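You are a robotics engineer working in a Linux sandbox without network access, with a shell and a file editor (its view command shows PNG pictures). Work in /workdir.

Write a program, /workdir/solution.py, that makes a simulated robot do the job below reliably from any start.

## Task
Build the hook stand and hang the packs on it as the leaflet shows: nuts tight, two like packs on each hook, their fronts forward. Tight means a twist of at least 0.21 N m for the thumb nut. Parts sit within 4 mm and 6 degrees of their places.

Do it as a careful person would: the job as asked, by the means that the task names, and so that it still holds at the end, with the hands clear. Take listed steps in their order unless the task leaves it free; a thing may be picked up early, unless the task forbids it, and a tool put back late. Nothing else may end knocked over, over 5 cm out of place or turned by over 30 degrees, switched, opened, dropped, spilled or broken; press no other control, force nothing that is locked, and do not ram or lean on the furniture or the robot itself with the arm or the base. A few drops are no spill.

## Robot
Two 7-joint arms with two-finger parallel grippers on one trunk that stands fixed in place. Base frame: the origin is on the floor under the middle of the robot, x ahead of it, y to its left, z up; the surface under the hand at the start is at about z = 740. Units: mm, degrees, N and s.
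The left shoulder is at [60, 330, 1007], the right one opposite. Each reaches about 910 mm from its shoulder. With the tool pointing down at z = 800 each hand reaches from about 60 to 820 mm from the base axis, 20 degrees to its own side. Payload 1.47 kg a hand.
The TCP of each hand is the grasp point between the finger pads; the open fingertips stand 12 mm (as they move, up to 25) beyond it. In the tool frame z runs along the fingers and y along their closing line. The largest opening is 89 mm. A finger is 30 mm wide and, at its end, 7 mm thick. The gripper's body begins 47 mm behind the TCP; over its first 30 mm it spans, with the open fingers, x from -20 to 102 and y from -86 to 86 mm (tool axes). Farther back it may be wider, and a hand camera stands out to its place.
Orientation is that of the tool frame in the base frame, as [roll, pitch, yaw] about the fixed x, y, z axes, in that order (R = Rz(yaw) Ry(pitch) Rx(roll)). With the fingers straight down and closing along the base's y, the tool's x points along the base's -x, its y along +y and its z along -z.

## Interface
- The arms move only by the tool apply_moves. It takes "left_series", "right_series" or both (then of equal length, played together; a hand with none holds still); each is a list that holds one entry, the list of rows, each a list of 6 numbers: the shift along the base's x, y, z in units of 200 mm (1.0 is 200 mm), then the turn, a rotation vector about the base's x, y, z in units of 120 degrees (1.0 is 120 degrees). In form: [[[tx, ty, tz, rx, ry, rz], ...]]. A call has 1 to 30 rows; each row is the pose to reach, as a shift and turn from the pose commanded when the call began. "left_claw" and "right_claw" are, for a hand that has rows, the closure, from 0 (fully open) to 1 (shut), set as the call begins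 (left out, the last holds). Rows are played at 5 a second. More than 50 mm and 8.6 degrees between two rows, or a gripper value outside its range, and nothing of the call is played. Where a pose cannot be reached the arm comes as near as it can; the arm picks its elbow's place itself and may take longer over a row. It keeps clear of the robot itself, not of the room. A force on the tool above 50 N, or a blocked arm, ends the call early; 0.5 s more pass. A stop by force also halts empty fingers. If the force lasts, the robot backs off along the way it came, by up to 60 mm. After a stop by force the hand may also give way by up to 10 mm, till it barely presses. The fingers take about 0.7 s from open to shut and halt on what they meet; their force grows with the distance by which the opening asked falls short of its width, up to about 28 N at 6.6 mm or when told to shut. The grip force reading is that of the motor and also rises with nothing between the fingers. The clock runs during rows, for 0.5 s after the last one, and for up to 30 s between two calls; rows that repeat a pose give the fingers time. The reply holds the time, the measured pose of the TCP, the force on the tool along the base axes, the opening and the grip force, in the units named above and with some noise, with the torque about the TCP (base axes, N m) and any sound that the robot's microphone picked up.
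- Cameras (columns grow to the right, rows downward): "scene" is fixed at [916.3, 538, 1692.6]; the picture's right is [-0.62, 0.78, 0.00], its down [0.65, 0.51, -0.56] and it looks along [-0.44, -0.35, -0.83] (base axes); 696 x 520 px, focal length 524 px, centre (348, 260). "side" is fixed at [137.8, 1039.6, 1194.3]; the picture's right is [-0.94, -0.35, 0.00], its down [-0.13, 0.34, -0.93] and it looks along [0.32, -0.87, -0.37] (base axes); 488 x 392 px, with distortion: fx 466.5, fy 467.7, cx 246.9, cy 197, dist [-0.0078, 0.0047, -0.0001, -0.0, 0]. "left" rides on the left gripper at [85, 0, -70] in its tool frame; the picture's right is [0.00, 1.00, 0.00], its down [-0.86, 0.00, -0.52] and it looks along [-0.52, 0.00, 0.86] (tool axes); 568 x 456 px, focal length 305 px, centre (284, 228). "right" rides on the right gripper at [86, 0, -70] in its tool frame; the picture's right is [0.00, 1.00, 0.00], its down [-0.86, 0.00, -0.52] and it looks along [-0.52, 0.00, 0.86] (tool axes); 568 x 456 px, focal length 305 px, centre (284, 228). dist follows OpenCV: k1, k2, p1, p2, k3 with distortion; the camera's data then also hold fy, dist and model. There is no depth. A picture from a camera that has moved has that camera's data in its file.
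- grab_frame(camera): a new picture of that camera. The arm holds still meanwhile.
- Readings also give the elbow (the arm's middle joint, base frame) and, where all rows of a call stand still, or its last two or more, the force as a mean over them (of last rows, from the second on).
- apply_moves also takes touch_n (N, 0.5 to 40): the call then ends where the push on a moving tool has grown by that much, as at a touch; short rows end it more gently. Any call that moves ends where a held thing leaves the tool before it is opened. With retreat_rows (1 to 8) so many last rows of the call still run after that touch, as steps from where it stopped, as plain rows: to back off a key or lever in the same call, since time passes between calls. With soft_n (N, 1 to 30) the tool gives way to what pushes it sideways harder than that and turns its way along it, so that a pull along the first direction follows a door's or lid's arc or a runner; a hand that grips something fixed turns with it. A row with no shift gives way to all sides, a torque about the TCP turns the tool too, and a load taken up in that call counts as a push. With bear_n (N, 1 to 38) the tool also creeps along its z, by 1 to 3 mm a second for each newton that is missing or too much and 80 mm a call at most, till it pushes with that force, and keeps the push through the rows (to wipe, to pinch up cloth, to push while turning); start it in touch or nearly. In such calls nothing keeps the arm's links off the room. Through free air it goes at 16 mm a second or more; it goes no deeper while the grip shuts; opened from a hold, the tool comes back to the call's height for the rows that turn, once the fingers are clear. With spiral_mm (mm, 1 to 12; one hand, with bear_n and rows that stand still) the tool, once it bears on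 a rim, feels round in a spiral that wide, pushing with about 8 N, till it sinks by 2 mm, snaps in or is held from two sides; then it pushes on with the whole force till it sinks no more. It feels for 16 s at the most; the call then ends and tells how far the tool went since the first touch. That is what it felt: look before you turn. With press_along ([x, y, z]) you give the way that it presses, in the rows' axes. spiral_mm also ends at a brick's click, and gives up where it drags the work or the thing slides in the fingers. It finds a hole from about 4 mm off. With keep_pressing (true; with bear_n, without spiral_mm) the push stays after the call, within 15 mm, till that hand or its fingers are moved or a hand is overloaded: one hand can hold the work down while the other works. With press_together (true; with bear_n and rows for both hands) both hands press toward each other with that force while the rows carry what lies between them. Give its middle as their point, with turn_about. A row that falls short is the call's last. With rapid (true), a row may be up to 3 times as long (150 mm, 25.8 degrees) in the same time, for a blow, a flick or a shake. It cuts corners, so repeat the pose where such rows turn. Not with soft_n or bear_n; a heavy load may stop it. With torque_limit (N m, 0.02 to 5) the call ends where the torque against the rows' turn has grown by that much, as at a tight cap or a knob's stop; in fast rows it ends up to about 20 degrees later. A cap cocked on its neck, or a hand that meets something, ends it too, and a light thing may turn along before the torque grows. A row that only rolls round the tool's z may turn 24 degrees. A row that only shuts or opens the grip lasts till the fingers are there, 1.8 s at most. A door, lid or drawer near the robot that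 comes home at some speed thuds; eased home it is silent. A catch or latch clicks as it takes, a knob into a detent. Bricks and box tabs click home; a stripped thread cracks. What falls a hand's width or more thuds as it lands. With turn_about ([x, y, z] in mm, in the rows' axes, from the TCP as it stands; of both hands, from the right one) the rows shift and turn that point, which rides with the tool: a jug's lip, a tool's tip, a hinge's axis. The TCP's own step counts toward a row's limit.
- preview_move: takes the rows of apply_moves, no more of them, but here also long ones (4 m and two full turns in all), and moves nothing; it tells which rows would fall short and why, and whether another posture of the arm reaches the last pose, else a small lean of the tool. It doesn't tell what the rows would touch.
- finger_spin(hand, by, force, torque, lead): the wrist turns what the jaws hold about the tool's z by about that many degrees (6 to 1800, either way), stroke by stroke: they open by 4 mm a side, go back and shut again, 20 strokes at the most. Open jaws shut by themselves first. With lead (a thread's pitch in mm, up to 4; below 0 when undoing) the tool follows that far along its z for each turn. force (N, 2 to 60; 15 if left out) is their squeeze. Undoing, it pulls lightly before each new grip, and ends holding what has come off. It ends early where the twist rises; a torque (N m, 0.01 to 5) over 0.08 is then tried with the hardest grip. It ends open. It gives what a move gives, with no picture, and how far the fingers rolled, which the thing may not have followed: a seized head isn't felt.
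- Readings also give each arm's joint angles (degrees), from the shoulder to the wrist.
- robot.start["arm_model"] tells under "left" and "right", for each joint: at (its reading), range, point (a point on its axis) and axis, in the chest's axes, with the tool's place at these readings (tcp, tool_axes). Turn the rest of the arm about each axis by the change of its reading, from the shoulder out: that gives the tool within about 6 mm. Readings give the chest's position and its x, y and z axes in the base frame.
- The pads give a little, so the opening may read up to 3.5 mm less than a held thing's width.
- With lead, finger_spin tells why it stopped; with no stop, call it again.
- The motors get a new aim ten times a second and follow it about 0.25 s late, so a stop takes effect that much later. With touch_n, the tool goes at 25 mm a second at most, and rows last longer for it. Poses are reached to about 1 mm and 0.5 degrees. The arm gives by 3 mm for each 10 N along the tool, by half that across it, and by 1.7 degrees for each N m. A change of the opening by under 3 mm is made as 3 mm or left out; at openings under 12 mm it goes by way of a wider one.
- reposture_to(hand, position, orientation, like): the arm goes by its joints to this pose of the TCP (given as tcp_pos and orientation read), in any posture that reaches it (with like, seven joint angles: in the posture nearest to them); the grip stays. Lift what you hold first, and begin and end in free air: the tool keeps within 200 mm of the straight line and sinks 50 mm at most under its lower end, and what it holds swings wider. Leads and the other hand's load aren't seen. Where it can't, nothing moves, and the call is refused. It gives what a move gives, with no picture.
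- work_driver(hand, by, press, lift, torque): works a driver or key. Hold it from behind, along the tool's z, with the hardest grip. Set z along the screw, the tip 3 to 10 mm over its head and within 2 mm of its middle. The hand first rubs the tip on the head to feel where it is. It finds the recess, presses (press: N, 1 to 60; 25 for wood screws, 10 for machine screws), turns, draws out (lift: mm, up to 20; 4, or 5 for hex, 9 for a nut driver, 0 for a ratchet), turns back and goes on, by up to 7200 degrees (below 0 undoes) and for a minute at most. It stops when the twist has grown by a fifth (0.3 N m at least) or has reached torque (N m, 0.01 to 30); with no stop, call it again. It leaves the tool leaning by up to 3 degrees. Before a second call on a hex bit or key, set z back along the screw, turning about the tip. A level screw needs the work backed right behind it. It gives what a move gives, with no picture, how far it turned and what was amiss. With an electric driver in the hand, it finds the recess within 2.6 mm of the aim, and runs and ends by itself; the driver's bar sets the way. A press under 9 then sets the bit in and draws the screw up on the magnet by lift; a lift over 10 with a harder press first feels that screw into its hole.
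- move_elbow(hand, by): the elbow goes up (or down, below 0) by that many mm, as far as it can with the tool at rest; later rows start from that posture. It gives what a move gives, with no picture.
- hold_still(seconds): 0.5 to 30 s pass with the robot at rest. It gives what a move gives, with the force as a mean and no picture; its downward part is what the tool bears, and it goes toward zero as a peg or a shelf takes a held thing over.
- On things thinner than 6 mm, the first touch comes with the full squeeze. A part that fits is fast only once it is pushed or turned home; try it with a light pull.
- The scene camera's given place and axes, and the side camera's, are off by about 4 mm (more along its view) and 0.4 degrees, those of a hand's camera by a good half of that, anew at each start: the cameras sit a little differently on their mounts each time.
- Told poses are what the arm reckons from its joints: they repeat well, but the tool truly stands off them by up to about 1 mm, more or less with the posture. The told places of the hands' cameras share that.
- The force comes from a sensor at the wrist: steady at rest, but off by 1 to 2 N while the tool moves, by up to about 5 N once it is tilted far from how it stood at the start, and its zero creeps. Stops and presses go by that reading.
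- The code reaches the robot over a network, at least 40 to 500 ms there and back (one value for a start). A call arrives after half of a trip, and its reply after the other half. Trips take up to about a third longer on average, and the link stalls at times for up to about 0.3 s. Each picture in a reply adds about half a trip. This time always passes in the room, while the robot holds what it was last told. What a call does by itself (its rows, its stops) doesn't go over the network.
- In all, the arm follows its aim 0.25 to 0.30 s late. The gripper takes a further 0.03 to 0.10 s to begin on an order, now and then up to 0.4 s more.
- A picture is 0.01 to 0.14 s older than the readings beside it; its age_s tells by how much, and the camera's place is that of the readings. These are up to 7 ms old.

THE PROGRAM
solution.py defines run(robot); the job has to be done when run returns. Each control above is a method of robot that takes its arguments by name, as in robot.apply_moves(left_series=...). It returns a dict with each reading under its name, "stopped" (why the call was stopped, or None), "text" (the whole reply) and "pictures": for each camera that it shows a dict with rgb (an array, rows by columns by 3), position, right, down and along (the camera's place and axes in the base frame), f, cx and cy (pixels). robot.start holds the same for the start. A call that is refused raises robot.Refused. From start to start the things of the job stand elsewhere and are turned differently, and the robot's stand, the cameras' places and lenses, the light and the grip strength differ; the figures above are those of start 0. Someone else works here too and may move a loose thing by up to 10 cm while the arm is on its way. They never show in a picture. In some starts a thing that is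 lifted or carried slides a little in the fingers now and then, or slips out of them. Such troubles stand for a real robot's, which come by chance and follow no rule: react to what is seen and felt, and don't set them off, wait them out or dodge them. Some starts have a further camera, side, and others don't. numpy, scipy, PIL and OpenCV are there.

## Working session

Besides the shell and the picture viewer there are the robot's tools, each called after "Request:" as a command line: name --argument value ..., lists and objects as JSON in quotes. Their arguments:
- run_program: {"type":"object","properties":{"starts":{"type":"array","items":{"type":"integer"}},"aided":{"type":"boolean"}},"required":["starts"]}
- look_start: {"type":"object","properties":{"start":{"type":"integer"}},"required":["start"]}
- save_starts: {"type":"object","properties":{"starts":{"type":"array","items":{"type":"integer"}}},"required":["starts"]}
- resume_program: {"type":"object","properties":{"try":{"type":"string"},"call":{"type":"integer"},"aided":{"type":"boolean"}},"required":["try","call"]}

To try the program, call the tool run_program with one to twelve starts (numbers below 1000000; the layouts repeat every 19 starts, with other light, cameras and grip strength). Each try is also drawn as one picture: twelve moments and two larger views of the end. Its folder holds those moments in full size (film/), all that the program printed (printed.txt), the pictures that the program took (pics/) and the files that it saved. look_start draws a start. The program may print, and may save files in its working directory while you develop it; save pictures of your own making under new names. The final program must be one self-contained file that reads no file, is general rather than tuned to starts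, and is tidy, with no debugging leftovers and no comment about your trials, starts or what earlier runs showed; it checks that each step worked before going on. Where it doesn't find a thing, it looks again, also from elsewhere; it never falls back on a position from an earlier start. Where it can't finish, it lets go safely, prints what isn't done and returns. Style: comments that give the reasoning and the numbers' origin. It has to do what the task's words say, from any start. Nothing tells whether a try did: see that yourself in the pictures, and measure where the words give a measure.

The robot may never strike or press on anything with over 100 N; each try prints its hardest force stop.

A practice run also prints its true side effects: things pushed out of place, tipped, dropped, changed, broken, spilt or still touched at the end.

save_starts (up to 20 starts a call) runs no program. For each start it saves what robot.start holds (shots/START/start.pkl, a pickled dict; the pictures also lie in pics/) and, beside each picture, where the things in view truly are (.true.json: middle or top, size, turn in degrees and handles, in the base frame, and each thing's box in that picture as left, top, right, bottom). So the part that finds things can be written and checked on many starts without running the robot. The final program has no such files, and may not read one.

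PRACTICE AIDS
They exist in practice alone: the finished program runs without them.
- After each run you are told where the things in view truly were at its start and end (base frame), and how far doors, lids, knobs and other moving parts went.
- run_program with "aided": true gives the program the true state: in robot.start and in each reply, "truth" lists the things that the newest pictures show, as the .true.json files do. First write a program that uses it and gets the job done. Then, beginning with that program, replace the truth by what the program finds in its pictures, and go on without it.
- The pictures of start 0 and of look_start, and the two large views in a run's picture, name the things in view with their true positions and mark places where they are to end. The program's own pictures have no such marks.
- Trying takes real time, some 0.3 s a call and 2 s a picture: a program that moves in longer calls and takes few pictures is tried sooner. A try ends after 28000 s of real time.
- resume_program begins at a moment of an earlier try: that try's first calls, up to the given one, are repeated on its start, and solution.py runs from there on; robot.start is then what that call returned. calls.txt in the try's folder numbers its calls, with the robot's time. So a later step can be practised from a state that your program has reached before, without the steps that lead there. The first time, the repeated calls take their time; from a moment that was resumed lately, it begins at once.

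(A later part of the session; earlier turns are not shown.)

```bash
cd /workdir && cat src/a_geom.py src/b_parts.py
```

```text
import itertools

import cv2
import numpy as np
from scipy import ndimage
from scipy.spatial.transform import Rotation

EX, EY, EZ = np.eye(3)


# ---------------------------------------------------------------- poses (4 x 4 matrices, mm, degrees)

def turn(axis, degrees):
    return Rotation.from_rotvec(np.asarray(axis, float) * degrees, degrees=True).as_matrix()


def pose(p=(0, 0, 0), R=None):
    T = np.eye(4)
    T[:3, 3] = p
    if R is not None:
        T[:3, :3] = R
    return T


def flat_pose(x, y, z, yaw):
    return pose((x, y, z), turn(EZ, yaw))


def inv(T):
    return pose(-T[:3, :3].T @ T[:3, 3], T[:3, :3].T)


def carry(T, P):
    """Points of a frame, given in the frame around it."""
    return np.asarray(P, float) @ T[:3, :3].T + T[:3, 3]


def shifted(T, d):
    return pose(T[:3, 3] + d, T[:3, :3])


def turned(T, R, about):
    return pose(about + R @ (T[:3, 3] - about), R @ T[:3, :3])


def rotvec(R):
    return Rotation.from_matrix(R).as_rotvec(degrees=True)


def from_rotvec(v):
    return Rotation.from_rotvec(v, degrees=True).as_matrix()


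def norm(v):
    return np.linalg.norm(v, axis=-1)


def unit(v):
    v = np.asarray(v, float)
    return v / np.maximum(norm(v)[..., None], 1e-9)


def wrap(a, period=360.0):
    return (a + period / 2) % period - period / 2


def heading(v):
    return np.degrees(np.arctan2(v[1], v[0]))


def angle(a, b):
    return np.degrees(np.arccos(np.clip(unit(a) @ unit(b), -1, 1)))


def yaw_of(T):
    return heading(T[:3, 0])


def tilt_of(T):
    return angle(T[:3, 2], EZ)


def apart(A, B):
    """Distance and angle between two poses."""
    return norm(A[:3, 3] - B[:3, 3]), norm(rotvec(A[:3, :3] @ B[:3, :3].T))


def between(A, B, share):
    return pose(A[:3, 3] + share * (B[:3, 3] - A[:3, 3]), from_rotvec(share * rotvec(B[:3, :3] @ A[:3, :3].T)) @ A[:3, :3])


def line(corners, mm, degrees=8.0):
    """Poses in even steps from the first corner (left out) through the others."""
    poses = []
    for A, B in zip(corners, corners[1:]):
        n = int(max(1, *np.ceil(np.array(apart(A, B)) / (mm, degrees))))
        poses += [between(A, B, i / n) for i in range(1, n + 1)]
    return poses


# ---------------------------------------------------------------- shapes

class Solid:
    """A convex prism: a counter-clockwise outline drawn out from z0 to z1, in the frame T."""

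    def __init__(self, outline, z0, z1, T=np.eye(4), smooth=False):
        outline = np.asarray(outline, float)
        n = len(outline)
        side = unit(np.roll(outline, -1, 0) - outline)
        normals = np.vstack([np.c_[side[:, 1], -side[:, 0], np.zeros(n)], -EZ, EZ])
        self.V = carry(T, np.vstack([np.c_[outline, np.full(n, z)] for z in (z0, z1)]))
        self.N = normals @ T[:3, :3].T
        self.D = (self.V @ self.N.T).max(0)
        # An edge is (corner, corner, face, face, only seen as an outline).
        self.edges = []
        for i in range(n):
            j = (i + 1) % n
            self.edges += [(i, j, i, n, False), (n + i, n + j, i, n + 1, False), (j, n + j, i, j, smooth)]

    def distance(self, P):
        """Lower bound of the distance of points from the solid; below 0 inside."""
        return (P @ self.N.T - self.D).max(-1)

    def entry(self, origin, rays, grow=0.0):
        """Where rays enter the solid, in units of their length; inf where they miss."""
        room = self.D + grow - self.N @ origin
        rate = rays @ self.N.T
        rate = np.where(np.abs(rate) < 1e-9, 1e-9, rate)
        t = room / rate
        near = np.where(rate < 0, t, 0.0).max(-1)
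        far = np.where(rate > 0, t, np.inf).min(-1)
        return np.where(near < far, near, np.inf)


def rectangle(x0, x1, y0, y1):
    return [(x0, y0), (x1, y0), (x1, y1), (x0, y1)]


def circle(r, n=16):
    a = np.arange(n) * 2 * np.pi / n
    return np.c_[r * np.cos(a), r * np.sin(a)]


def box(x0, x1, y0, y1, z0, z1):
    return Solid(rectangle(x0, x1, y0, y1), z0, z1)


def rod(a, b, r):
    a, b = np.asarray(a, float), np.asarray(b, float)
    z = unit(b - a)
    x = unit(np.cross(z, np.eye(3)[np.argmin(np.abs(z))]))
    return Solid(circle(r), 0, norm(b - a), pose(a, np.c_[x, np.cross(z, x), z]), smooth=True)


def drawn(outline, T):
    """Edges of an outline that lies in a face (the x-y plane of T): a print or the rim of a hole."""
    P = carry(T, np.c_[np.asarray(outline, float), np.zeros(len(outline))])
    return [(a, b, T[:3, 2], T[:3, 2], False) for a, b in zip(P, np.roll(P, -1, 0))]


class Shape:
    """Solids, with points strung along all edges that a picture may show."""

    def __init__(self, solids, lines=(), step=2.0, plain=()):
        self.solids = list(solids) + list(plain)
        self.V = np.vstack([s.V for s in self.solids])
        self.low, self.high = self.V.min(0), self.V.max(0)
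        self.middle = (self.low + self.high) / 2
        self.radius = norm(self.V - self.middle).max()
        self.N, self.D = np.vstack([s.N for s in self.solids]), np.concatenate([s.D for s in self.solids])
        self.first_faces = np.cumsum([0] + [len(s.D) for s in self.solids[:-1]])
        # For clearances: points on every edge, 4 mm apart at the most.
        self.hull = np.unique(np.vstack([np.linspace(s.V[a], s.V[b], 2 + int(norm(s.V[a] - s.V[b]) / 4))
                                         for s in self.solids for a, b, *_ in s.edges]).round(1), axis=0)
        edges = [(s.V[a], s.V[b], s.N[f], s.N[g], smooth, s) for s in solids for a, b, f, g, smooth in s.edges]
        rows = []
        for a, b, f, g, smooth, own in edges + [edge + (None,) for edge in lines]:
            n = max(1, int(round(norm(b - a) / step)))
            P = a + np.outer((np.arange(n) + 0.5) / n, b - a)
            keep = np.ones(n, bool)
            for other in self.solids if own else ():
                # Where two solids are joined there is no edge.
                if other is not own:
                    keep &= (other.distance(P + 0.2 * f) > 0.01) & (other.distance(P + 0.2 * g) > 0.01)
            rows += [np.r_[p, unit(b - a), f, g, smooth] for p in P[keep]]
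        rows = np.array(rows).reshape(-1, 13)
        self.P, self.T, self.F, self.G = (rows[:, i:i + 3] for i in (0, 3, 6, 9))
        self.smooth = rows[:, 12] > 0

    def distance(self, P):
        return np.maximum.reduceat(P @ self.N.T - self.D, self.first_faces, -1).min(-1)

    def entry(self, T, origin, rays, grow=0.0):
        """As Solid.entry, for the shape standing at T."""
        o, rays = carry(inv(T), origin), rays @ T[:3, :3]
        t = np.full(len(rays), np.inf)
        near = norm(np.cross(self.middle - o, unit(rays))) < self.radius + 2 * max(grow, 0)
        if near.any():
            t[near] = np.min([s.entry(o, rays[near], grow) for s in self.solids], 0)
        return t


def gap(a, A, b, B, enough):
    """The distance between the shapes a and b at the poses A and B, or enough if it is more than that."""
    M = inv(B) @ A
    if norm(carry(M, a.middle) - b.middle) < a.radius + b.radius + enough:
        for one, other, M in ((a, b, M), (b, a, inv(M))):
            P, near = carry(M, one.hull), max(enough, 0)
            P = P[((P > other.low - near) & (P < other.high + near)).all(1)]
            if len(P):
                enough = min(enough, other.distance(P).min())
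    return enough


def lowest(shape, T):
    return (shape.V @ T[2, :3]).min() + T[2, 3]


# ---------------------------------------------------------------- the parts
# Sizes were measured in hand-camera pictures. In each part's frame z is up from its foot and -y is its front.

TABLE = 740.0
PLATE = 6.8                      # top of the base plate, on which the posts stand
SOCKET_X, SOCKET_Y, SOCKET_TOP = 146.0, 45.0, 39.0
POST_SHOULDER, POST_TOP = 127.5, 159.0
BAR_TOP = 20.0
HOOK_X = (-99.0, -33.0, 33.0, 99.0)            # middles between the bar's pairs of ribs
SADDLE_ROOF, SADDLE_TOP = 19.3, 32.0
WIRE = np.array([(0, -11.5, 6.3), (0, -71.0, 8.3), (0, -80.5, 13.5)])    # root, bend and tip
WIRE_R = 2.5
NUT_TOP = 18.0
PACK_BOX, PACK_HOLE, HOLE_R = 70.0, 85.7, 6.0
COLOURS = ('pink', 'yellow', 'blue', 'purple')
ROWS = (-23.0, -63.0)            # the two rows of packs, from the bar's middle, as the leaflet's view from above has them
BOARD_TOP, HOLDER_X, RAIL_Y, RAIL_TOP = 8.0, 35.0, -135.0, 36.0

FACING_FRONT = np.c_[EX, EZ, -EY]              # a frame whose x-y plane is a front face
LEAFLET = pose(R=turn(EX, 60))                 # the sheet's plane on its easel
LEAFLET_LABEL = rectangle(48, 155, 19, 34)     # the base's label in the view from above, which is drawn to half size
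BASE_LABEL = rectangle(-110, 110, -65, -35.2)
PACK_BACK = np.array([(-25.9, 10.9, 0), (25.9, 10.9, 0), (25.9, 10.9, PACK_BOX), (-25.9, 10.9, PACK_BOX)])


def make_base():
    solids = [box(-161.3, 161.3, -69.5, 69.5, 3, PLATE)]
    lines = drawn(BASE_LABEL, pose((0, 0, PLATE)))
    for x in (-SOCKET_X, SOCKET_X):
        solids.append(box(x - 12.5, x + 12.5, SOCKET_Y - 12.5, SOCKET_Y + 12.5, PLATE, SOCKET_TOP))
        lines += drawn(rectangle(-10.4, 10.4, -10.4, 10.4), pose((x, SOCKET_Y, SOCKET_TOP)))
    return Shape(solids, lines, 3.0)


def make_bar():
    solids = [box(-154, 154, -7.9, 7.9, 0, BAR_TOP)]
    lines = []
    for x in (-SOCKET_X, SOCKET_X):
        lines += drawn(rectangle(-3.5, 3.5, -3.5, 3.5), pose((x, 0, BAR_TOP)))
    for middle, side in itertools.product(HOOK_X, (-14.5, 14.5)):
        x = middle + side
        rib = [(x - 2.9, BAR_TOP), (x + 2.9, BAR_TOP), (x + 1.1, 24.2), (x - 1.1, 24.2)]
        solids.append(Solid(rib, -7.9, 7.9, pose(R=FACING_FRONT)))
    return Shape(solids, lines, 2.5)


def make_saddle():
    return [box(-9.9, 9.9, -11.4, 11.4, SADDLE_ROOF, 31.7),
            box(-9.9, 9.9, -11.4, -8.6, 0, SADDLE_ROOF), box(-9.9, 9.9, 8.6, 11.4, 0, SADDLE_ROOF)]


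def make_pack():
    lines = []
    for side in (0, 180):
        lines += drawn(circle(HOLE_R) + (0, PACK_HOLE), pose(R=turn(EZ, side)) @ pose((0, -1, 0), FACING_FRONT))
    return Shape([box(-25.9, 25.9, -10.9, 10.9, 0, PACK_BOX), box(-18.9, 18.9, -1, 1, PACK_BOX, 98.5)], lines)


def make_board():
    """The fixed board on which the posts come, with their two holders, a rail and two pins."""
    solids = [box(-68, 148, -260, 30, 0, BOARD_TOP), box(-58, 138, RAIL_Y - 7.5, RAIL_Y + 7.5, BOARD_TOP, RAIL_TOP)]
    solids += [box(x - 15, x + 15, -15, 15, BOARD_TOP, RAIL_TOP) for x in (-HOLDER_X, HOLDER_X)]
    return Shape(solids, step=4.0, plain=[rod((108, y, BOARD_TOP), (108, y, 18), 2.5) for y in (0, -62)])


def make_easel():
    body = Solid([(2, 0), (200, 0), (165, 277), (160, 277)], -210, 210, pose(R=np.c_[EY, EZ, EX]))
    lines = sum((drawn(r, LEAFLET) for r in (rectangle(-210, 210, 7, 320), rectangle(22, 181, 17, 85.5), LEAFLET_LABEL)), [])
    return Shape([], lines, 6.0, plain=[body])


BASE, BAR, PACK, BOARD, EASEL = make_base(), make_bar(), make_pack(), make_board(), make_easel()
POST = Shape([box(-8, 8, -8, 8, 0, POST_SHOULDER), rod((0, 0, POST_SHOULDER), (0, 0, POST_TOP), 3)])
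SADDLE = Shape(make_saddle(), step=1.5)
# The bright wire mirrors its surroundings, and its edges are only steady from close by.
HOOK = Shape(make_saddle(), step=1.5, plain=[rod(a, b, WIRE_R) for a, b in zip(WIRE, WIRE[1:])])
NEAR_HOOK = Shape(HOOK.solids, step=1.5)
NUT = Shape([rod((0, 0, 5), (0, 0, NUT_TOP), 13.5), rod((0, 0, 0), (0, 0, 5), 9)],
            drawn(circle(3.2, 12), pose((0, 0, NUT_TOP))) + drawn(circle(3.2, 12), pose(R=turn(EX, 180))), 1.5)


class Kind:
    """A sort of thing.

    marked: its solids that bear the colour it is sought by; ups: the axes that may point up when it lies at rest;
    folds: how often its outline repeats round z; alike: how often the part itself does;
    spots: (points, their face's normal, +1 if they have the colour or -1 if not), which tell its sides apart.
    """

    def __init__(self, name, shape, marked, ups, folds=1, alike=1, spots=()):
        self.name, self.shape, self.marked, self.spots = name, shape, marked, spots
        self.loose = len(ups) > 1
        V = np.vstack([s.V for s in marked])
        self.middle = (V.min(0) + V.max(0)) / 2
        self.radius = norm(V - self.middle).max()
        self.rests = [from_rotvec(unit(np.cross(up, EZ) + 1e-6 * EX) * angle(up, EZ)) for up in ups]
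        self.twins = [pose(R=turn(EZ, 360 * i / folds)) for i in range(folds)]
        self.alike = [pose(R=turn(EZ, 360 * i / alike)) for i in range(alike)]

    def resting(self, R, xy, level):
        """The pose with these axes that lies on the level, its middle over xy."""
        return pose(np.r_[xy - (R @ self.middle)[:2], level - (self.shape.V @ R[2]).min()], R)

    def differ(self, A, B):
        """How far apart two poses look: mm at the middle, and degrees."""
        return norm(carry(A, self.middle) - carry(B, self.middle)), min(apart(A @ S, B)[1] for S in self.twins)


# The bar's ribs are white. A pack's front has its full colour round a white disc, and its back is pale.
RIB_SPOTS = [([(x + d, y, z) for x in HOOK_X for d in (-14.5, 14.5)], normal, sign)
             for y, z, normal, sign in ((0, 22, EZ, -1), (0, 0, -EZ, 1), (-8, 8, -EY, 1), (8, 8, EY, 1))]
FACE_SPOTS = [(list(itertools.product((-21, -18, 18, 21), [11 * side], (18, 48, 52, 55))), side * EY, -side) for side in (-1, 1)]
KINDS = {k.name: k for k in (
    Kind('base', BASE, [Solid(BASE_LABEL, PLATE - 0.5, PLATE)], [EZ]),
    Kind('board', BOARD, BOARD.solids[:4], [EZ]),
    Kind('easel', EASEL, [Solid(LEAFLET_LABEL, -0.5, 0, LEAFLET)], [EZ]),
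    Kind('post', POST, POST.solids[:1], [EZ, EX], 4, 4),
    Kind('bar', BAR, BAR.solids[:1], [EZ, -EZ, EY], 2, 2, RIB_SPOTS),
    Kind('nut', NUT, NUT.solids, [EZ, -EZ, EX], 12, 12),
    Kind('hook', HOOK, HOOK.solids[:3], [EZ, -EZ, EX, -EY], 2),
    Kind('pack', PACK, PACK.solids, [EZ, EY, -EY, EX, -EX], 2, 1, FACE_SPOTS))}


class Thing:
    def __init__(self, kind, colour, T):
        self.kind, self.shape, self.colour, self.T = kind, kind.shape, colour, T
        self.slot = None         # the slot that it is in, well seated or not
        self.placed = False      # whether it has been seen to sit as it should
        self.seen_by = None      # the arm that has measured it; the two arms reckon about 1.5 mm apart

    def __str__(self):
        return f'{self.colour} pack' if self.shape is PACK else self.kind.name

    @property
    def middle(self):
        return carry(self.T, self.kind.middle)


# ---------------------------------------------------------------- the hand (tool frame)

OPEN = 89.0
DOWN = np.diag([-1.0, 1.0, -1.0])
# The hand camera's nominal place; the columns are the picture's right, down and along.
MOUNT = pose((85.6, 0, -70), np.c_[EY, unit((-0.856, 0, -0.517)), unit((-0.517, 0, 0.856))])
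HANDS = {}


def fingertip(opening):
    """How far the fingertips stand beyond the TCP: they swing on 55 mm links, from 12 mm (open) to 25."""
    return np.sqrt(55.0 ** 2 - (35.5 - (OPEN - opening) / 2) ** 2) - 30.0


def hand_shape(opening):
    """Fingers, links, body, camera and wrist, as measured with the other hand's camera."""
    w = int(round(opening))
    if w not in HANDS:
        tip, y = fingertip(w), w / 2
        knuckle = (np.interp(w, (0, 18, 56, 89), (52, 60, 76, 87)), np.interp(w, (0, 18, 56, 89), (-40, -43, -55, -68)))
        link = [(y + 1, tip - 43), (min(y, 30), -60), (50, -86), (knuckle[0], knuckle[1] - 6), knuckle, (y + 13, tip - 42)]
        link = cv2.convexHull(np.float32(link))[:, 0]
        solids = []
        for side in (0, 180):
            T = pose(R=turn(EZ, side))
            solids += [Solid(rectangle(-15, 15, y, y + 7), tip - 43, tip, T),
                       Solid(rectangle(-15, 15, y + 7, y + 13), tip - 43, tip - 11, T),
                       Solid(link, -14, 14, T @ pose(R=np.c_[EY, EZ, EX]))]
        solids += [Solid([(-38, -150), (38, -150), (27, -47), (-27, -47)], -53, 53, pose(R=FACING_FRONT)),
                   box(-57, -30, -27, 27, -120, -80), Solid(circle(52, 8), -260, -150),
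                   Solid([(35, -130), (103, -88), (103, -54), (72, -54), (35, -115)], -16, 16, pose(R=FACING_FRONT))]
        HANDS[w] = Shape(solids, step=4.0), Shape(solids[:7], step=50.0)
    return HANDS[w]
```

```bash
cd /workdir && cat src/f_plan.py
```

```text
# ---------------------------------------------------------------- room to move

ROOMY = 15.0                     # clearance on the way; things are known to about 3 mm, and the arm cuts corners a little
SNUG = 1.8                       # least clearance at a grip: 1 mm for the arm and 0.8 for the measurement
OVER_ALL = TABLE + 110           # above a standing pack, wherever someone may have put it
FOREARM = 65.0                   # radius of the wrist and the forearm
HOVER = 55.0                     # the hand comes and goes along its fingers for this far


class World:
    """The things on the table, as far as they are known."""

    def __init__(self):
        self.things, self.table = [], None

    def known(self, *without):
        return [t for t in self.things if t not in without]

    def bodies(self, *without):
        return [(t.shape, t.T) for t in self.known(*without)]

    def gap(self, shape, poses, without=(), enough=ROOMY):
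        """The least distance of a shape, at any of these poses, from the things."""
        for T, thing in itertools.product(poses, self.known(*without)):
            enough = gap(shape, T, thing.shape, thing.T, enough)
        return enough

    def hand_room(self, opening, poses, without=(), enough=ROOMY):
        hand = hand_shape(opening)[0]
        return self.gap(hand, poses, without, min(enough, min(lowest(hand, T) for T in poses) - TABLE))

    def arm_room(self, arm, q):
        points = arm.joints.forward(q)[1]
        P = np.linspace(points[4], points[3], 5)
        return min([P[:, 2].min() - TABLE] + [t.shape.distance(carry(inv(t.T), P)).min() for t in self.things]) - FOREARM

    def clearance(self, arm, T, opening):
        """The room round the hand and its load with the tool at T, and the height of their lowest point."""
        bodies, held = [(hand_shape(opening)[0], T)], []
        if arm.load:
            held.append(arm.load.thing)
            bodies.append((arm.load.thing.shape, T @ inv(arm.load.G)))
        low = min(lowest(*body) for body in bodies)
        return min(low - TABLE, *(self.gap(shape, [S], held) for shape, S in bodies)), low

    def route(self, arm, goal, opening):
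        """Rows to the goal: up, across at the lowest height that is clear, and down. None if there is no such way."""
        k = arm.joints
        q = k.solve(goal, 4)
        if q is None:
            return None
        a, b = k.polar(arm.aim, arm.q), k.polar(goal, q)
        ends = [(T[:2, 3], *self.clearance(arm, T, opening)) for T in (arm.aim, goal)]

        def clear(T):
            # Near the two ends, little more room can be asked for than there is at them.
            room, low = self.clearance(arm, T, opening)
            near = [(norm(T[:2, 3] - xy), *rest) for xy, *rest in ends]
            return (room > min(ROOMY, *(r + 0.3 * d for d, r, z in near)) - 1.5
                    and low > min(OVER_ALL, *(z + 1.5 * max(d - 30, 0) for d, r, z in near)) - 3)

        def reached(poses):
            q = arm.q
            for T in poses:
                q = k.solve(T, -1, q)
                if q is None or self.arm_room(arm, q) < -5:
                    return False
            return True

        def easy(u, z):
            return np.r_[450, u[1], max(u[2], z), np.clip(u[3], -120, 120), 0, 0]

        def lifted(u, z):
            v = np.r_[u[:2], max(u[2], z), u[3:]]
            tries = (v + s * (easy(u, z) - v) for s in (0, 0.07, 0.15, 0.3, 0.6))
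            return u if z <= u[2] else next((w for w in tries if k.solve(k.unpolar(w), 6) is not None), easy(u, z))

        ways = itertools.chain(([a, lifted(a, z), lifted(b, z), b] for z in np.arange(min(a[2], b[2]), 1160, 30)),
                               ([a, lifted(a, z), easy(a, z), easy(b, z), lifted(b, z), b] for z in (960, 1060, 1160)))
        for way in ways:
            arcs = [arc for arc in (k.arc(u, v, 2) for u, v in zip(way, way[1:])) if arc]
            poses = sum(arcs, [])
            if all(clear(T) for first in (2, 0, 1, 3) for T in poses[first::4]) and reached(poses[1::2]):
                # A repeated row at each corner keeps the lagging arm from cutting it.
                return line([arm.aim, *sum((arc[1::2] + arc[-1:] for arc in arcs), [])[:-2], goal], 49, 8.4)
        return None

    def lookout(self, arm, thing, distances, earlier, then=None):
        """A pose from which the camera sees the thing well, and from another side than in the earlier views."""
        k, point = arm.joints, thing.middle
        P = carry(thing.T, thing.shape.hull[::len(thing.shape.hull) // 24])
        held = [arm.load.thing] if arm.load else []
        others = [(t.shape, t.T) for t in self.known(thing, *held) if t.shape not in (BASE, BOARD)]
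        here, next_stop = k.polar(arm.aim, arm.q), None if then is None else k.polar(then)
        options = []
        for spin, (back, oblique) in itertools.product(range(0, 360, 20), ((0, 0), (15, 1.0), (-20, 0.7))):
            R = turn(EZ, spin) @ turn(EY, back) @ DOWN
            along = R @ MOUNT[:3, 2]
            # Costs are in seconds of travel. Two views tell the depth well when they are 40 degrees apart.
            alike = sum(0.4 * max(40 - angle(along, point - v.origin), 0) for v in earlier)
            for i, distance in enumerate(distances):
                T = pose(point - distance * along - R @ MOUNT[:3, 3], R)
                u = k.polar(T)
                travel = k.rows_between(here, u) + (0 if then is None else 0.6 * k.rows_between(u, next_stop))
                options.append((0.2 * travel + oblique + alike + 2.5 * i, T))
        best = np.inf, None
        for cost, T in sorted(options, key=lambda o: o[0]):
            if cost >= best[0]:
                break
            q = k.solve(T, 14)
            if q is None or self.arm_room(arm, q) < 5:
                continue
            room, low = self.clearance(arm, T, arm.opening if held else OPEN)
            if room >= ROOMY and low > OVER_ALL - 5:
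                origin = carry(T, MOUNT[:3, 3])
                hidden = np.any([shape.entry(S, origin, P - origin) < 0.97 for shape, S in others], 0)
                best = min(best, (cost + 12 * np.mean(hidden), T), key=lambda o: o[0])
        return best[1]

    def spots(self, thing, near, shun=()):
        """Free places on the table, well spread, those on the way between the near points first."""
        P = np.array(list(itertools.product(GRID_X[::10], GRID_Y[::10], [TABLE + 5])))
        P = P[self.table.distance(P) < -60]
        free = np.min([t.shape.distance(carry(inv(t.T), P)) for t in self.known(thing)], 0)
        cost = sum(norm(P - p) for p in near) + 6 * np.maximum(130 - free, 0) + np.maximum(P[:, 0] - 600, 0)
        cost[np.any([free < 45] + [norm(P - p) < 170 for p in shun], 0)] = np.inf
        for _ in range(14):
            p = P[cost.argmin()]
            if np.isfinite(cost.min()):
                yield p[:2]
            cost[norm(P - p) < 100] = np.inf


# ---------------------------------------------------------------- where parts go

class Slot:
    """A part's place on its mates.

    way: points of the mate's frame that the part passes on its way in, taken at a height over its foot;
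    slack: how far short of the last one it may come to rest; steepest: how far the tool may lean there.
    """

    def __init__(self, name, kind, colour, mates, way, height=0.0, slack=2.5, steepest=60):
        self.name, self.kind, self.colour, self.mates = name, KINDS[kind], colour, mates
        self.way, self.height, self.slack, self.steepest = way, height, slack, steepest
        self.thing, self.steps, self.troubles, self.misfits = None, 0, 0, 0

    def poses(self):
        frame = self.mates[0].thing.T
        if len(self.mates) == 2:
            # The bar goes on the two studs, wherever the posts' play has left them.
            a, b = (carry(m.thing.T, POST_TOP * EZ) for m in self.mates)
            frame = flat_pose(*((a + b) / 2 - POST_TOP * EZ), heading(b - a))
        return [flat_pose(*(carry(frame, p) - self.height * EZ), yaw_of(frame)) for p in self.way]


class Spot:
    """A place on the table to put something down, for another grip or out of the way."""

    mates, slack, steepest = [], 5.0, 60

    def __init__(self, T):
        self.T = T

    def poses(self):
        return [shifted(self.T, 30 * EZ), self.T]


def pack_way(row):
    """The middle of the hole follows the wire, and sinks till the hole's rim lies on it."""
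    on_wire = np.array([0, row, np.interp(row, WIRE[::-1, 1], WIRE[::-1, 2])])
    return [WIRE[2] + (0, -19, 1.5), WIRE[2] + (0, -4, 1.5), WIRE[2], WIRE[1], on_wire, on_wire - (HOLE_R - WIRE_R) * EZ]


def leaflet_steps(base):
    """The slots in the leaflet's order: base, posts, bar, nuts, hooks, back row, front row."""
    ground = Slot('base', 'base', 'green', [], [])
    ground.thing, base.slot, base.placed = base, ground, True
    posts = [Slot(f'{side} post', 'post', 'grey', [ground], [(x, SOCKET_Y, SOCKET_TOP + 14), (x, SOCKET_Y, PLATE)], slack=10)
             for side, x in (('left', -SOCKET_X), ('right', SOCKET_X))]
    bar = Slot('crossbar', 'bar', 'green', posts, [(0, 0, POST_TOP + 14), (0, 0, POST_SHOULDER)], slack=5)
    # The thread takes the nut 6 mm over the bar; beside the stud it would stop at 11.5.
    nuts = [Slot(post.name.replace('post', 'nut'), 'nut', 'dark', [post], [(0, 0, POST_TOP + 14), (0, 0, POST_SHOULDER + BAR_TOP)],
                 slack=8.5, steepest=4) for post in posts]
    hooks = [Slot(f'hook {i + 1}', 'hook', 'dark', [bar], [(x, 0, BAR_TOP + 36), (x, 0, BAR_TOP)], SADDLE_ROOF)
             for i, x in enumerate(HOOK_X)]
    packs = [Slot(f'{name} {colour} pack', 'pack', colour, [hook], pack_way(row), PACK_HOLE, slack=3.0)
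             for name, row in zip(('back', 'front'), ROWS) for colour, hook in zip(COLOURS, hooks)]
    return posts + [bar] + nuts + hooks + packs


# ---------------------------------------------------------------- grips

class Grip:
    """A way to hold a thing: G is the tool's pose in its frame."""

    def __init__(self, G, width, cost=0.0):
        self.G, self.width, self.cost = G, width, cost


class Grips:
    """All ways to hold one kind of thing.

    Each family is (a point between the pads, the closing line, the width, {reach: cost}); the fingers come from any side
    of the closing line, and their ends reach so far past the point. Short reaches let a leaning hand clear the table.
    """

    def __init__(self, kind, *families):
        self.kind, self.all = kind, []
        for centre, axis, width, reaches in families:
            for a, side, (reach, cost) in itertools.product(np.arange(0, 360, 7.5), (1, -1), reaches.items()):
                y, z = side * axis, turn(axis, a) @ (EY if axis is EZ else -EZ)
                self.all.append(Grip(pose(centre + (reach - fingertip(width)) * z, np.c_[np.cross(y, z), y, z]), width, cost))
        self.along = np.array([g.G[:3, 2] for g in self.all])
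        self.corners = np.array([carry(g.G, hand_shape(g.width)[0].V) for g in self.all])
        self.costs = np.array([g.cost for g in self.all])

    def leaning(self, T, steepest=60):
        """For each twin of the pose and each grip, the cost of the hand's lean; inf if it is too steep or in the table."""
        costs = []
        for S in (T @ S for S in self.kind.alike):
            tilt = np.degrees(np.arccos(np.clip(-self.along @ S[2, :3], -1, 1)))
            free = (self.corners @ S[2, :3]).min(1) + S[2, 3] > TABLE + SNUG
            costs.append(np.where(free & (tilt < steepest + 1), 0.12 * tilt + 0.001 * tilt ** 2, np.inf))
        return np.array(costs)


# Hanging packs are 14 mm apart, so only the fingers' thin last 11 mm may go between them.
# A hook whose saddle is hemmed in is moved by its wire first.
GRIPS = {g.kind: g for g in (
    Grips(KINDS['post'], ((0, 0, 110), EX, 16, {12: 0, -3: 4, -7: 6}), ((0, 0, 85), EX, 16, {-3: 4.5, -7: 5})),
    Grips(KINDS['bar'], ((0, 0, 10), EY, 16, {6.5: 0, 2: 2})),
    Grips(KINDS['nut'], ((0, 0, 11.5), EY, 27, {7: 0, 2: 2, -1: 4})),
    Grips(KINDS['hook'], ((0, 0, 21), EY, 22.8, {8.5: 0, 2: 2, -4: 4}), ((0, 0, 18), EX, 19.8, {8: 3, 2: 4, -3: 6}),
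          *[((0, y, 7.4), axis, 2 * WIRE_R, {4.5: 8, -3.5: 10}) for y in (-36, -56) for axis in (EX, EZ)]),
    Grips(KINDS['pack'], ((0, -5, 64.5), EX, 51.8, {10: 0, 4: 0.5}), ((0, -9, 64.5), EX, 51.8, {4: 1}),
          ((0, 0, 50), EX, 51.8, {5: 3, -4: 5}), ((0, 0, 45), EY, 21.8, {10: 3, 0: 5})))}


class Leg:
    """One arm takes a thing with one grip and brings it to a goal."""

    def __init__(self, arm, thing, grip, goal, take, give):
        self.arm, self.thing, self.grip, self.goal = arm, thing, grip, goal
        take_cost, self.before, self.wide, self.hover, self.away = take
        give_cost, self.after, self.release = give
        self.cost = grip.cost + take_cost + give_cost


class Planner:
    """Ways to move one thing. Costs are roughly seconds, with more for leaning, tight or awkward grips."""

    def __init__(self, world, thing, arm_costs, failures):
        self.world, self.thing, self.kind, self.arm_costs, self.failures = world, thing, thing.kind, arm_costs, failures
        self.grips, self.answers = GRIPS[thing.kind], {}

    def postures(self, arm, grip, poses, leaning):
        """(cost, twin) for each of the part's like turns in which the arm reaches the grip at all these poses."""
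        found = []
        for S, cost in zip(self.kind.alike, leaning):
            for T in poses if np.isfinite(cost) else ():
                tool = T @ S @ grip.G
                q = arm.joints.solve(tool)
                if q is None or self.world.arm_room(arm, q) < 0:
                    break
                cost += (0.12 * max(abs(q[6]) - 135, 0) + 0.004 * abs(q[6]) + 0.15 * max(60 - q[3], 0)) / len(poses)
                cost += 5 * sum(a is arm and np.all(np.less(apart(F, tool), (60, 20))) for a, F in self.failures)
            else:
                found += [(cost, S)] if np.isfinite(cost) else []
        return sorted(found, key=lambda f: f[0])

    def room(self, opening, poses):
        return self.world.hand_room(opening, poses, [self.thing], 6.0)

    def take(self, arm, grip, T, leaning):
        """(cost, twin, opening, hover distance, the hand's first steps with the thing) for taking it at T, or None."""
        if gap(hand_shape(grip.width + 4)[0], grip.G, self.kind.shape, np.eye(4), 2) < 1.3:
            return None
        slot = self.thing.slot if T is self.thing.T else None
        for cost, S in self.postures(arm, grip, [T], leaning)[:4]:
            tool = T @ S @ grip.G
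            if min(self.room(grip.width, [tool]), self.room(grip.width + 7, [tool])) < SNUG:
                continue
            # A part leaves its slot the way it came. A thing under the hooks is drawn out low.
            exits = ([(HOVER, [P[:3, 3] - T[:3, 3] for P in slot.poses()[-2::-1]])] if slot else
                     [(HOVER, [42 * EZ]), (130, [8 * EZ, 8 * EZ - 130 * tool[:3, 2]])])
            for (hover, away), (spare, tight) in itertools.product(exits, ((16, 0), (10, 1.5), (7, 3))):
                out = line([tool] + [shifted(tool, d) for d in away], 15)
                if arm.joints.solve(backed(tool, hover), 6) is None or arm.joints.solve(out[-1], 6) is None:
                    continue
                room = min(self.room(grip.width + spare, line([backed(tool, hover + 15), tool], 15)), self.room(grip.width, out))
                end = out[-1] @ inv(grip.G)
                if room >= SNUG and self.world.gap(self.kind.shape, [end], [self.thing], 6) > 4 and (slot or self.lifts(end, hover)):
                    return cost + tight + 0.8 * (6 - room), S, grip.width + spare, hover, away
        return None

    def lifts(self, T, hover):
        """Whether nothing hangs over the thing at T."""
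        return self.world.gap(self.kind.shape, [shifted(T, z * EZ) for z in (25, 50, 75, 100)], [self.thing], 6) > 3

    def give(self, arm, grip, goal, leaning):
        """(cost, twin, opening) for bringing the thing to the goal and letting go, or None."""
        poses = goal.poses()
        built = [t for t in self.world.things if t.slot and goal.mates] + [self.thing]
        if (goal.mates and grip.width < 10) or self.world.gap(self.kind.shape, poses, built, 25) < (2 if goal.mates else 25):
            return None
        for cost, S in self.postures(arm, grip, [poses[0], poses[-1]], leaning)[:4]:
            tools = [P @ S @ grip.G for P in poses]
            room = self.room(grip.width, tools[-1:])
            if room < SNUG or arm.joints.solve(backed(tools[-1], HOVER), 6) is None:
                continue
            room = min(room, self.room(grip.width, line(tools[::-1], 15)))
            for spare, tight in ((12, 0), (6.5, 0.5)):
                out = self.room(grip.width + spare, line([backed(tools[-1], HOVER + 15), tools[-1]], 15))
                if min(room, out) >= (SNUG if tight else min(room, 5)) and room >= SNUG:
                    return cost + tight + 0.8 * (6 - min(room, out)), S, grip.width + spare
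        return None

    def ask(self, question, arm, i, place, leaning):
        """take or give, worked out once only."""
        key = question.__name__, arm, i, place.tobytes() if question == self.take else place
        if key not in self.answers:
            self.answers[key] = question(arm, self.grips.all[i], place, leaning[:, i])
        return self.answers[key]

    def leg(self, T, goal):
        """The cheapest leg from the pose T to the goal, or None."""
        here, there = self.grips.leaning(T), self.grips.leaning(goal.poses()[-1], goal.steepest)
        least = self.grips.costs + here.min(0) + there.min(0)
        options = [(least[i] + extra, i, arm) for i in np.flatnonzero(np.isfinite(least)) for arm, extra in self.arm_costs.items()]
        best, patience = None, np.inf if T is self.thing.T and goal.mates else 30
        for cost, i, arm in sorted(options, key=lambda o: o[0]):
            if patience <= 0 or (best and cost > best.cost - 1):
                break
            # What will be asked again comes first: the present pose, or else the slot.
            questions = [(self.take, arm, i, T, here), (self.give, arm, i, goal, there)]
            if self.ask(*questions[T is not self.thing.T and bool(goal.mates)]):
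                patience -= self.nearby(arm, goal.poses()[-1]) and self.nearby(arm, T)
                if all(self.ask(*q) for q in questions):
                    leg = Leg(arm, self.thing, self.grips.all[i], goal, *(self.ask(*q) for q in questions))
                    leg.cost += self.arm_costs[arm]
                    best = leg if best is None or leg.cost < best.cost else best
        return best

    @staticmethod
    def nearby(arm, T):
        return norm((T[:3, 3] - arm.joints.shoulder)[:2]) < 720 and arm.side * T[1, 3] > -280

    def spots(self, xy, rests):
        """The thing lying at xy in each of these ways, at all headings that differ."""
        for R in rests:
            for yaw in range(0, 360 // len(self.kind.alike) if R[2, 2] > 0.9 else 360, 30):
                T = self.kind.resting(turn(EZ, yaw) @ R, xy, TABLE)
                if self.world.table.distance(carry(T, self.kind.shape.V)).max() < -25:
                    yield Spot(T)

    def detour(self, slot):
        """A leg to a spot from which the slot can be reached."""
        found = []
        for n, xy in enumerate(self.world.spots(self.thing, [self.thing.middle, slot.poses()[0][:3, 3]])):
            for spot in self.spots(xy, self.kind.rests[:1]):
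                first = self.leg(self.thing.T, spot)
                second = first and self.leg(spot.T, slot)
                if second:
                    found.append((first.cost + second.cost + n, first))
            if found and n > 0:
                break
        return min(found, key=lambda f: f[0])[1] if found else None

    def righting(self):
        """A leg to a spot where the thing stands upright, or from which it can be stood up."""
        for xy in itertools.islice(self.world.spots(self.thing, [self.thing.middle, (480, 0, TABLE)]), 6):
            upright = list(self.spots(xy, self.kind.rests[:1]))
            for spots in (upright, self.spots(xy, self.kind.rests[1:])):
                for leg in sorted(filter(None, (self.leg(self.thing.T, spot) for spot in spots)), key=lambda leg: leg.cost)[:8]:
                    if spots is upright or any(self.leg(leg.goal.T, spot) for spot in upright):
                        return leg
        return None

    def aside(self, shun):
        """A leg to a free spot away from these points, where the thing stands upright if it can."""
        for R in self.kind.rests:
            for xy in itertools.islice(self.world.spots(self.thing, [self.thing.middle], shun), 6):
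                legs = list(filter(None, (self.leg(self.thing.T, spot) for spot in self.spots(xy, [R]))))
                if legs:
                    return min(legs, key=lambda leg: leg.cost)
        return None

    def first_leg(self, slot):
        """The next leg toward the slot, if the thing can be taken and the slot be reached at all."""
        for question, place, T in ((self.give, slot, slot.poses()[-1]), (self.take, self.thing.T, self.thing.T)):
            leaning = self.grips.leaning(T, slot.steepest if place is slot else 60)
            order = [i for i in np.argsort(leaning.min(0) + self.grips.costs) if np.isfinite(leaning[:, i].min())]
            if not any(self.ask(question, arm, i, place, leaning) for i in order for arm in self.arm_costs):
                return None
        return self.leg(self.thing.T, slot) or self.detour(slot) or (self.righting() if tilt_of(self.thing.T) > 20 else None)

    def lay_down(self, arm):
        """A leg to a free spot for the thing as the arm now holds it."""
        grip = Grip(arm.load.G, arm.load.width)
        for xy in self.world.spots(self.thing, [self.thing.middle]):
            legs = []
            for spot in self.spots(xy, self.kind.rests):
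                tilts = np.array([angle((spot.T @ S @ grip.G)[:3, 2], -EZ) for S in self.kind.alike])
                give = self.give(arm, grip, spot, np.where(tilts < 65, 0.12 * tilts + 0.1 * tilt_of(spot.T), np.inf))
                legs += [Leg(arm, self.thing, grip, spot, (0,) * 5, give)] if give else []
            if legs:
                return min(legs, key=lambda leg: leg.cost)
        return None
```

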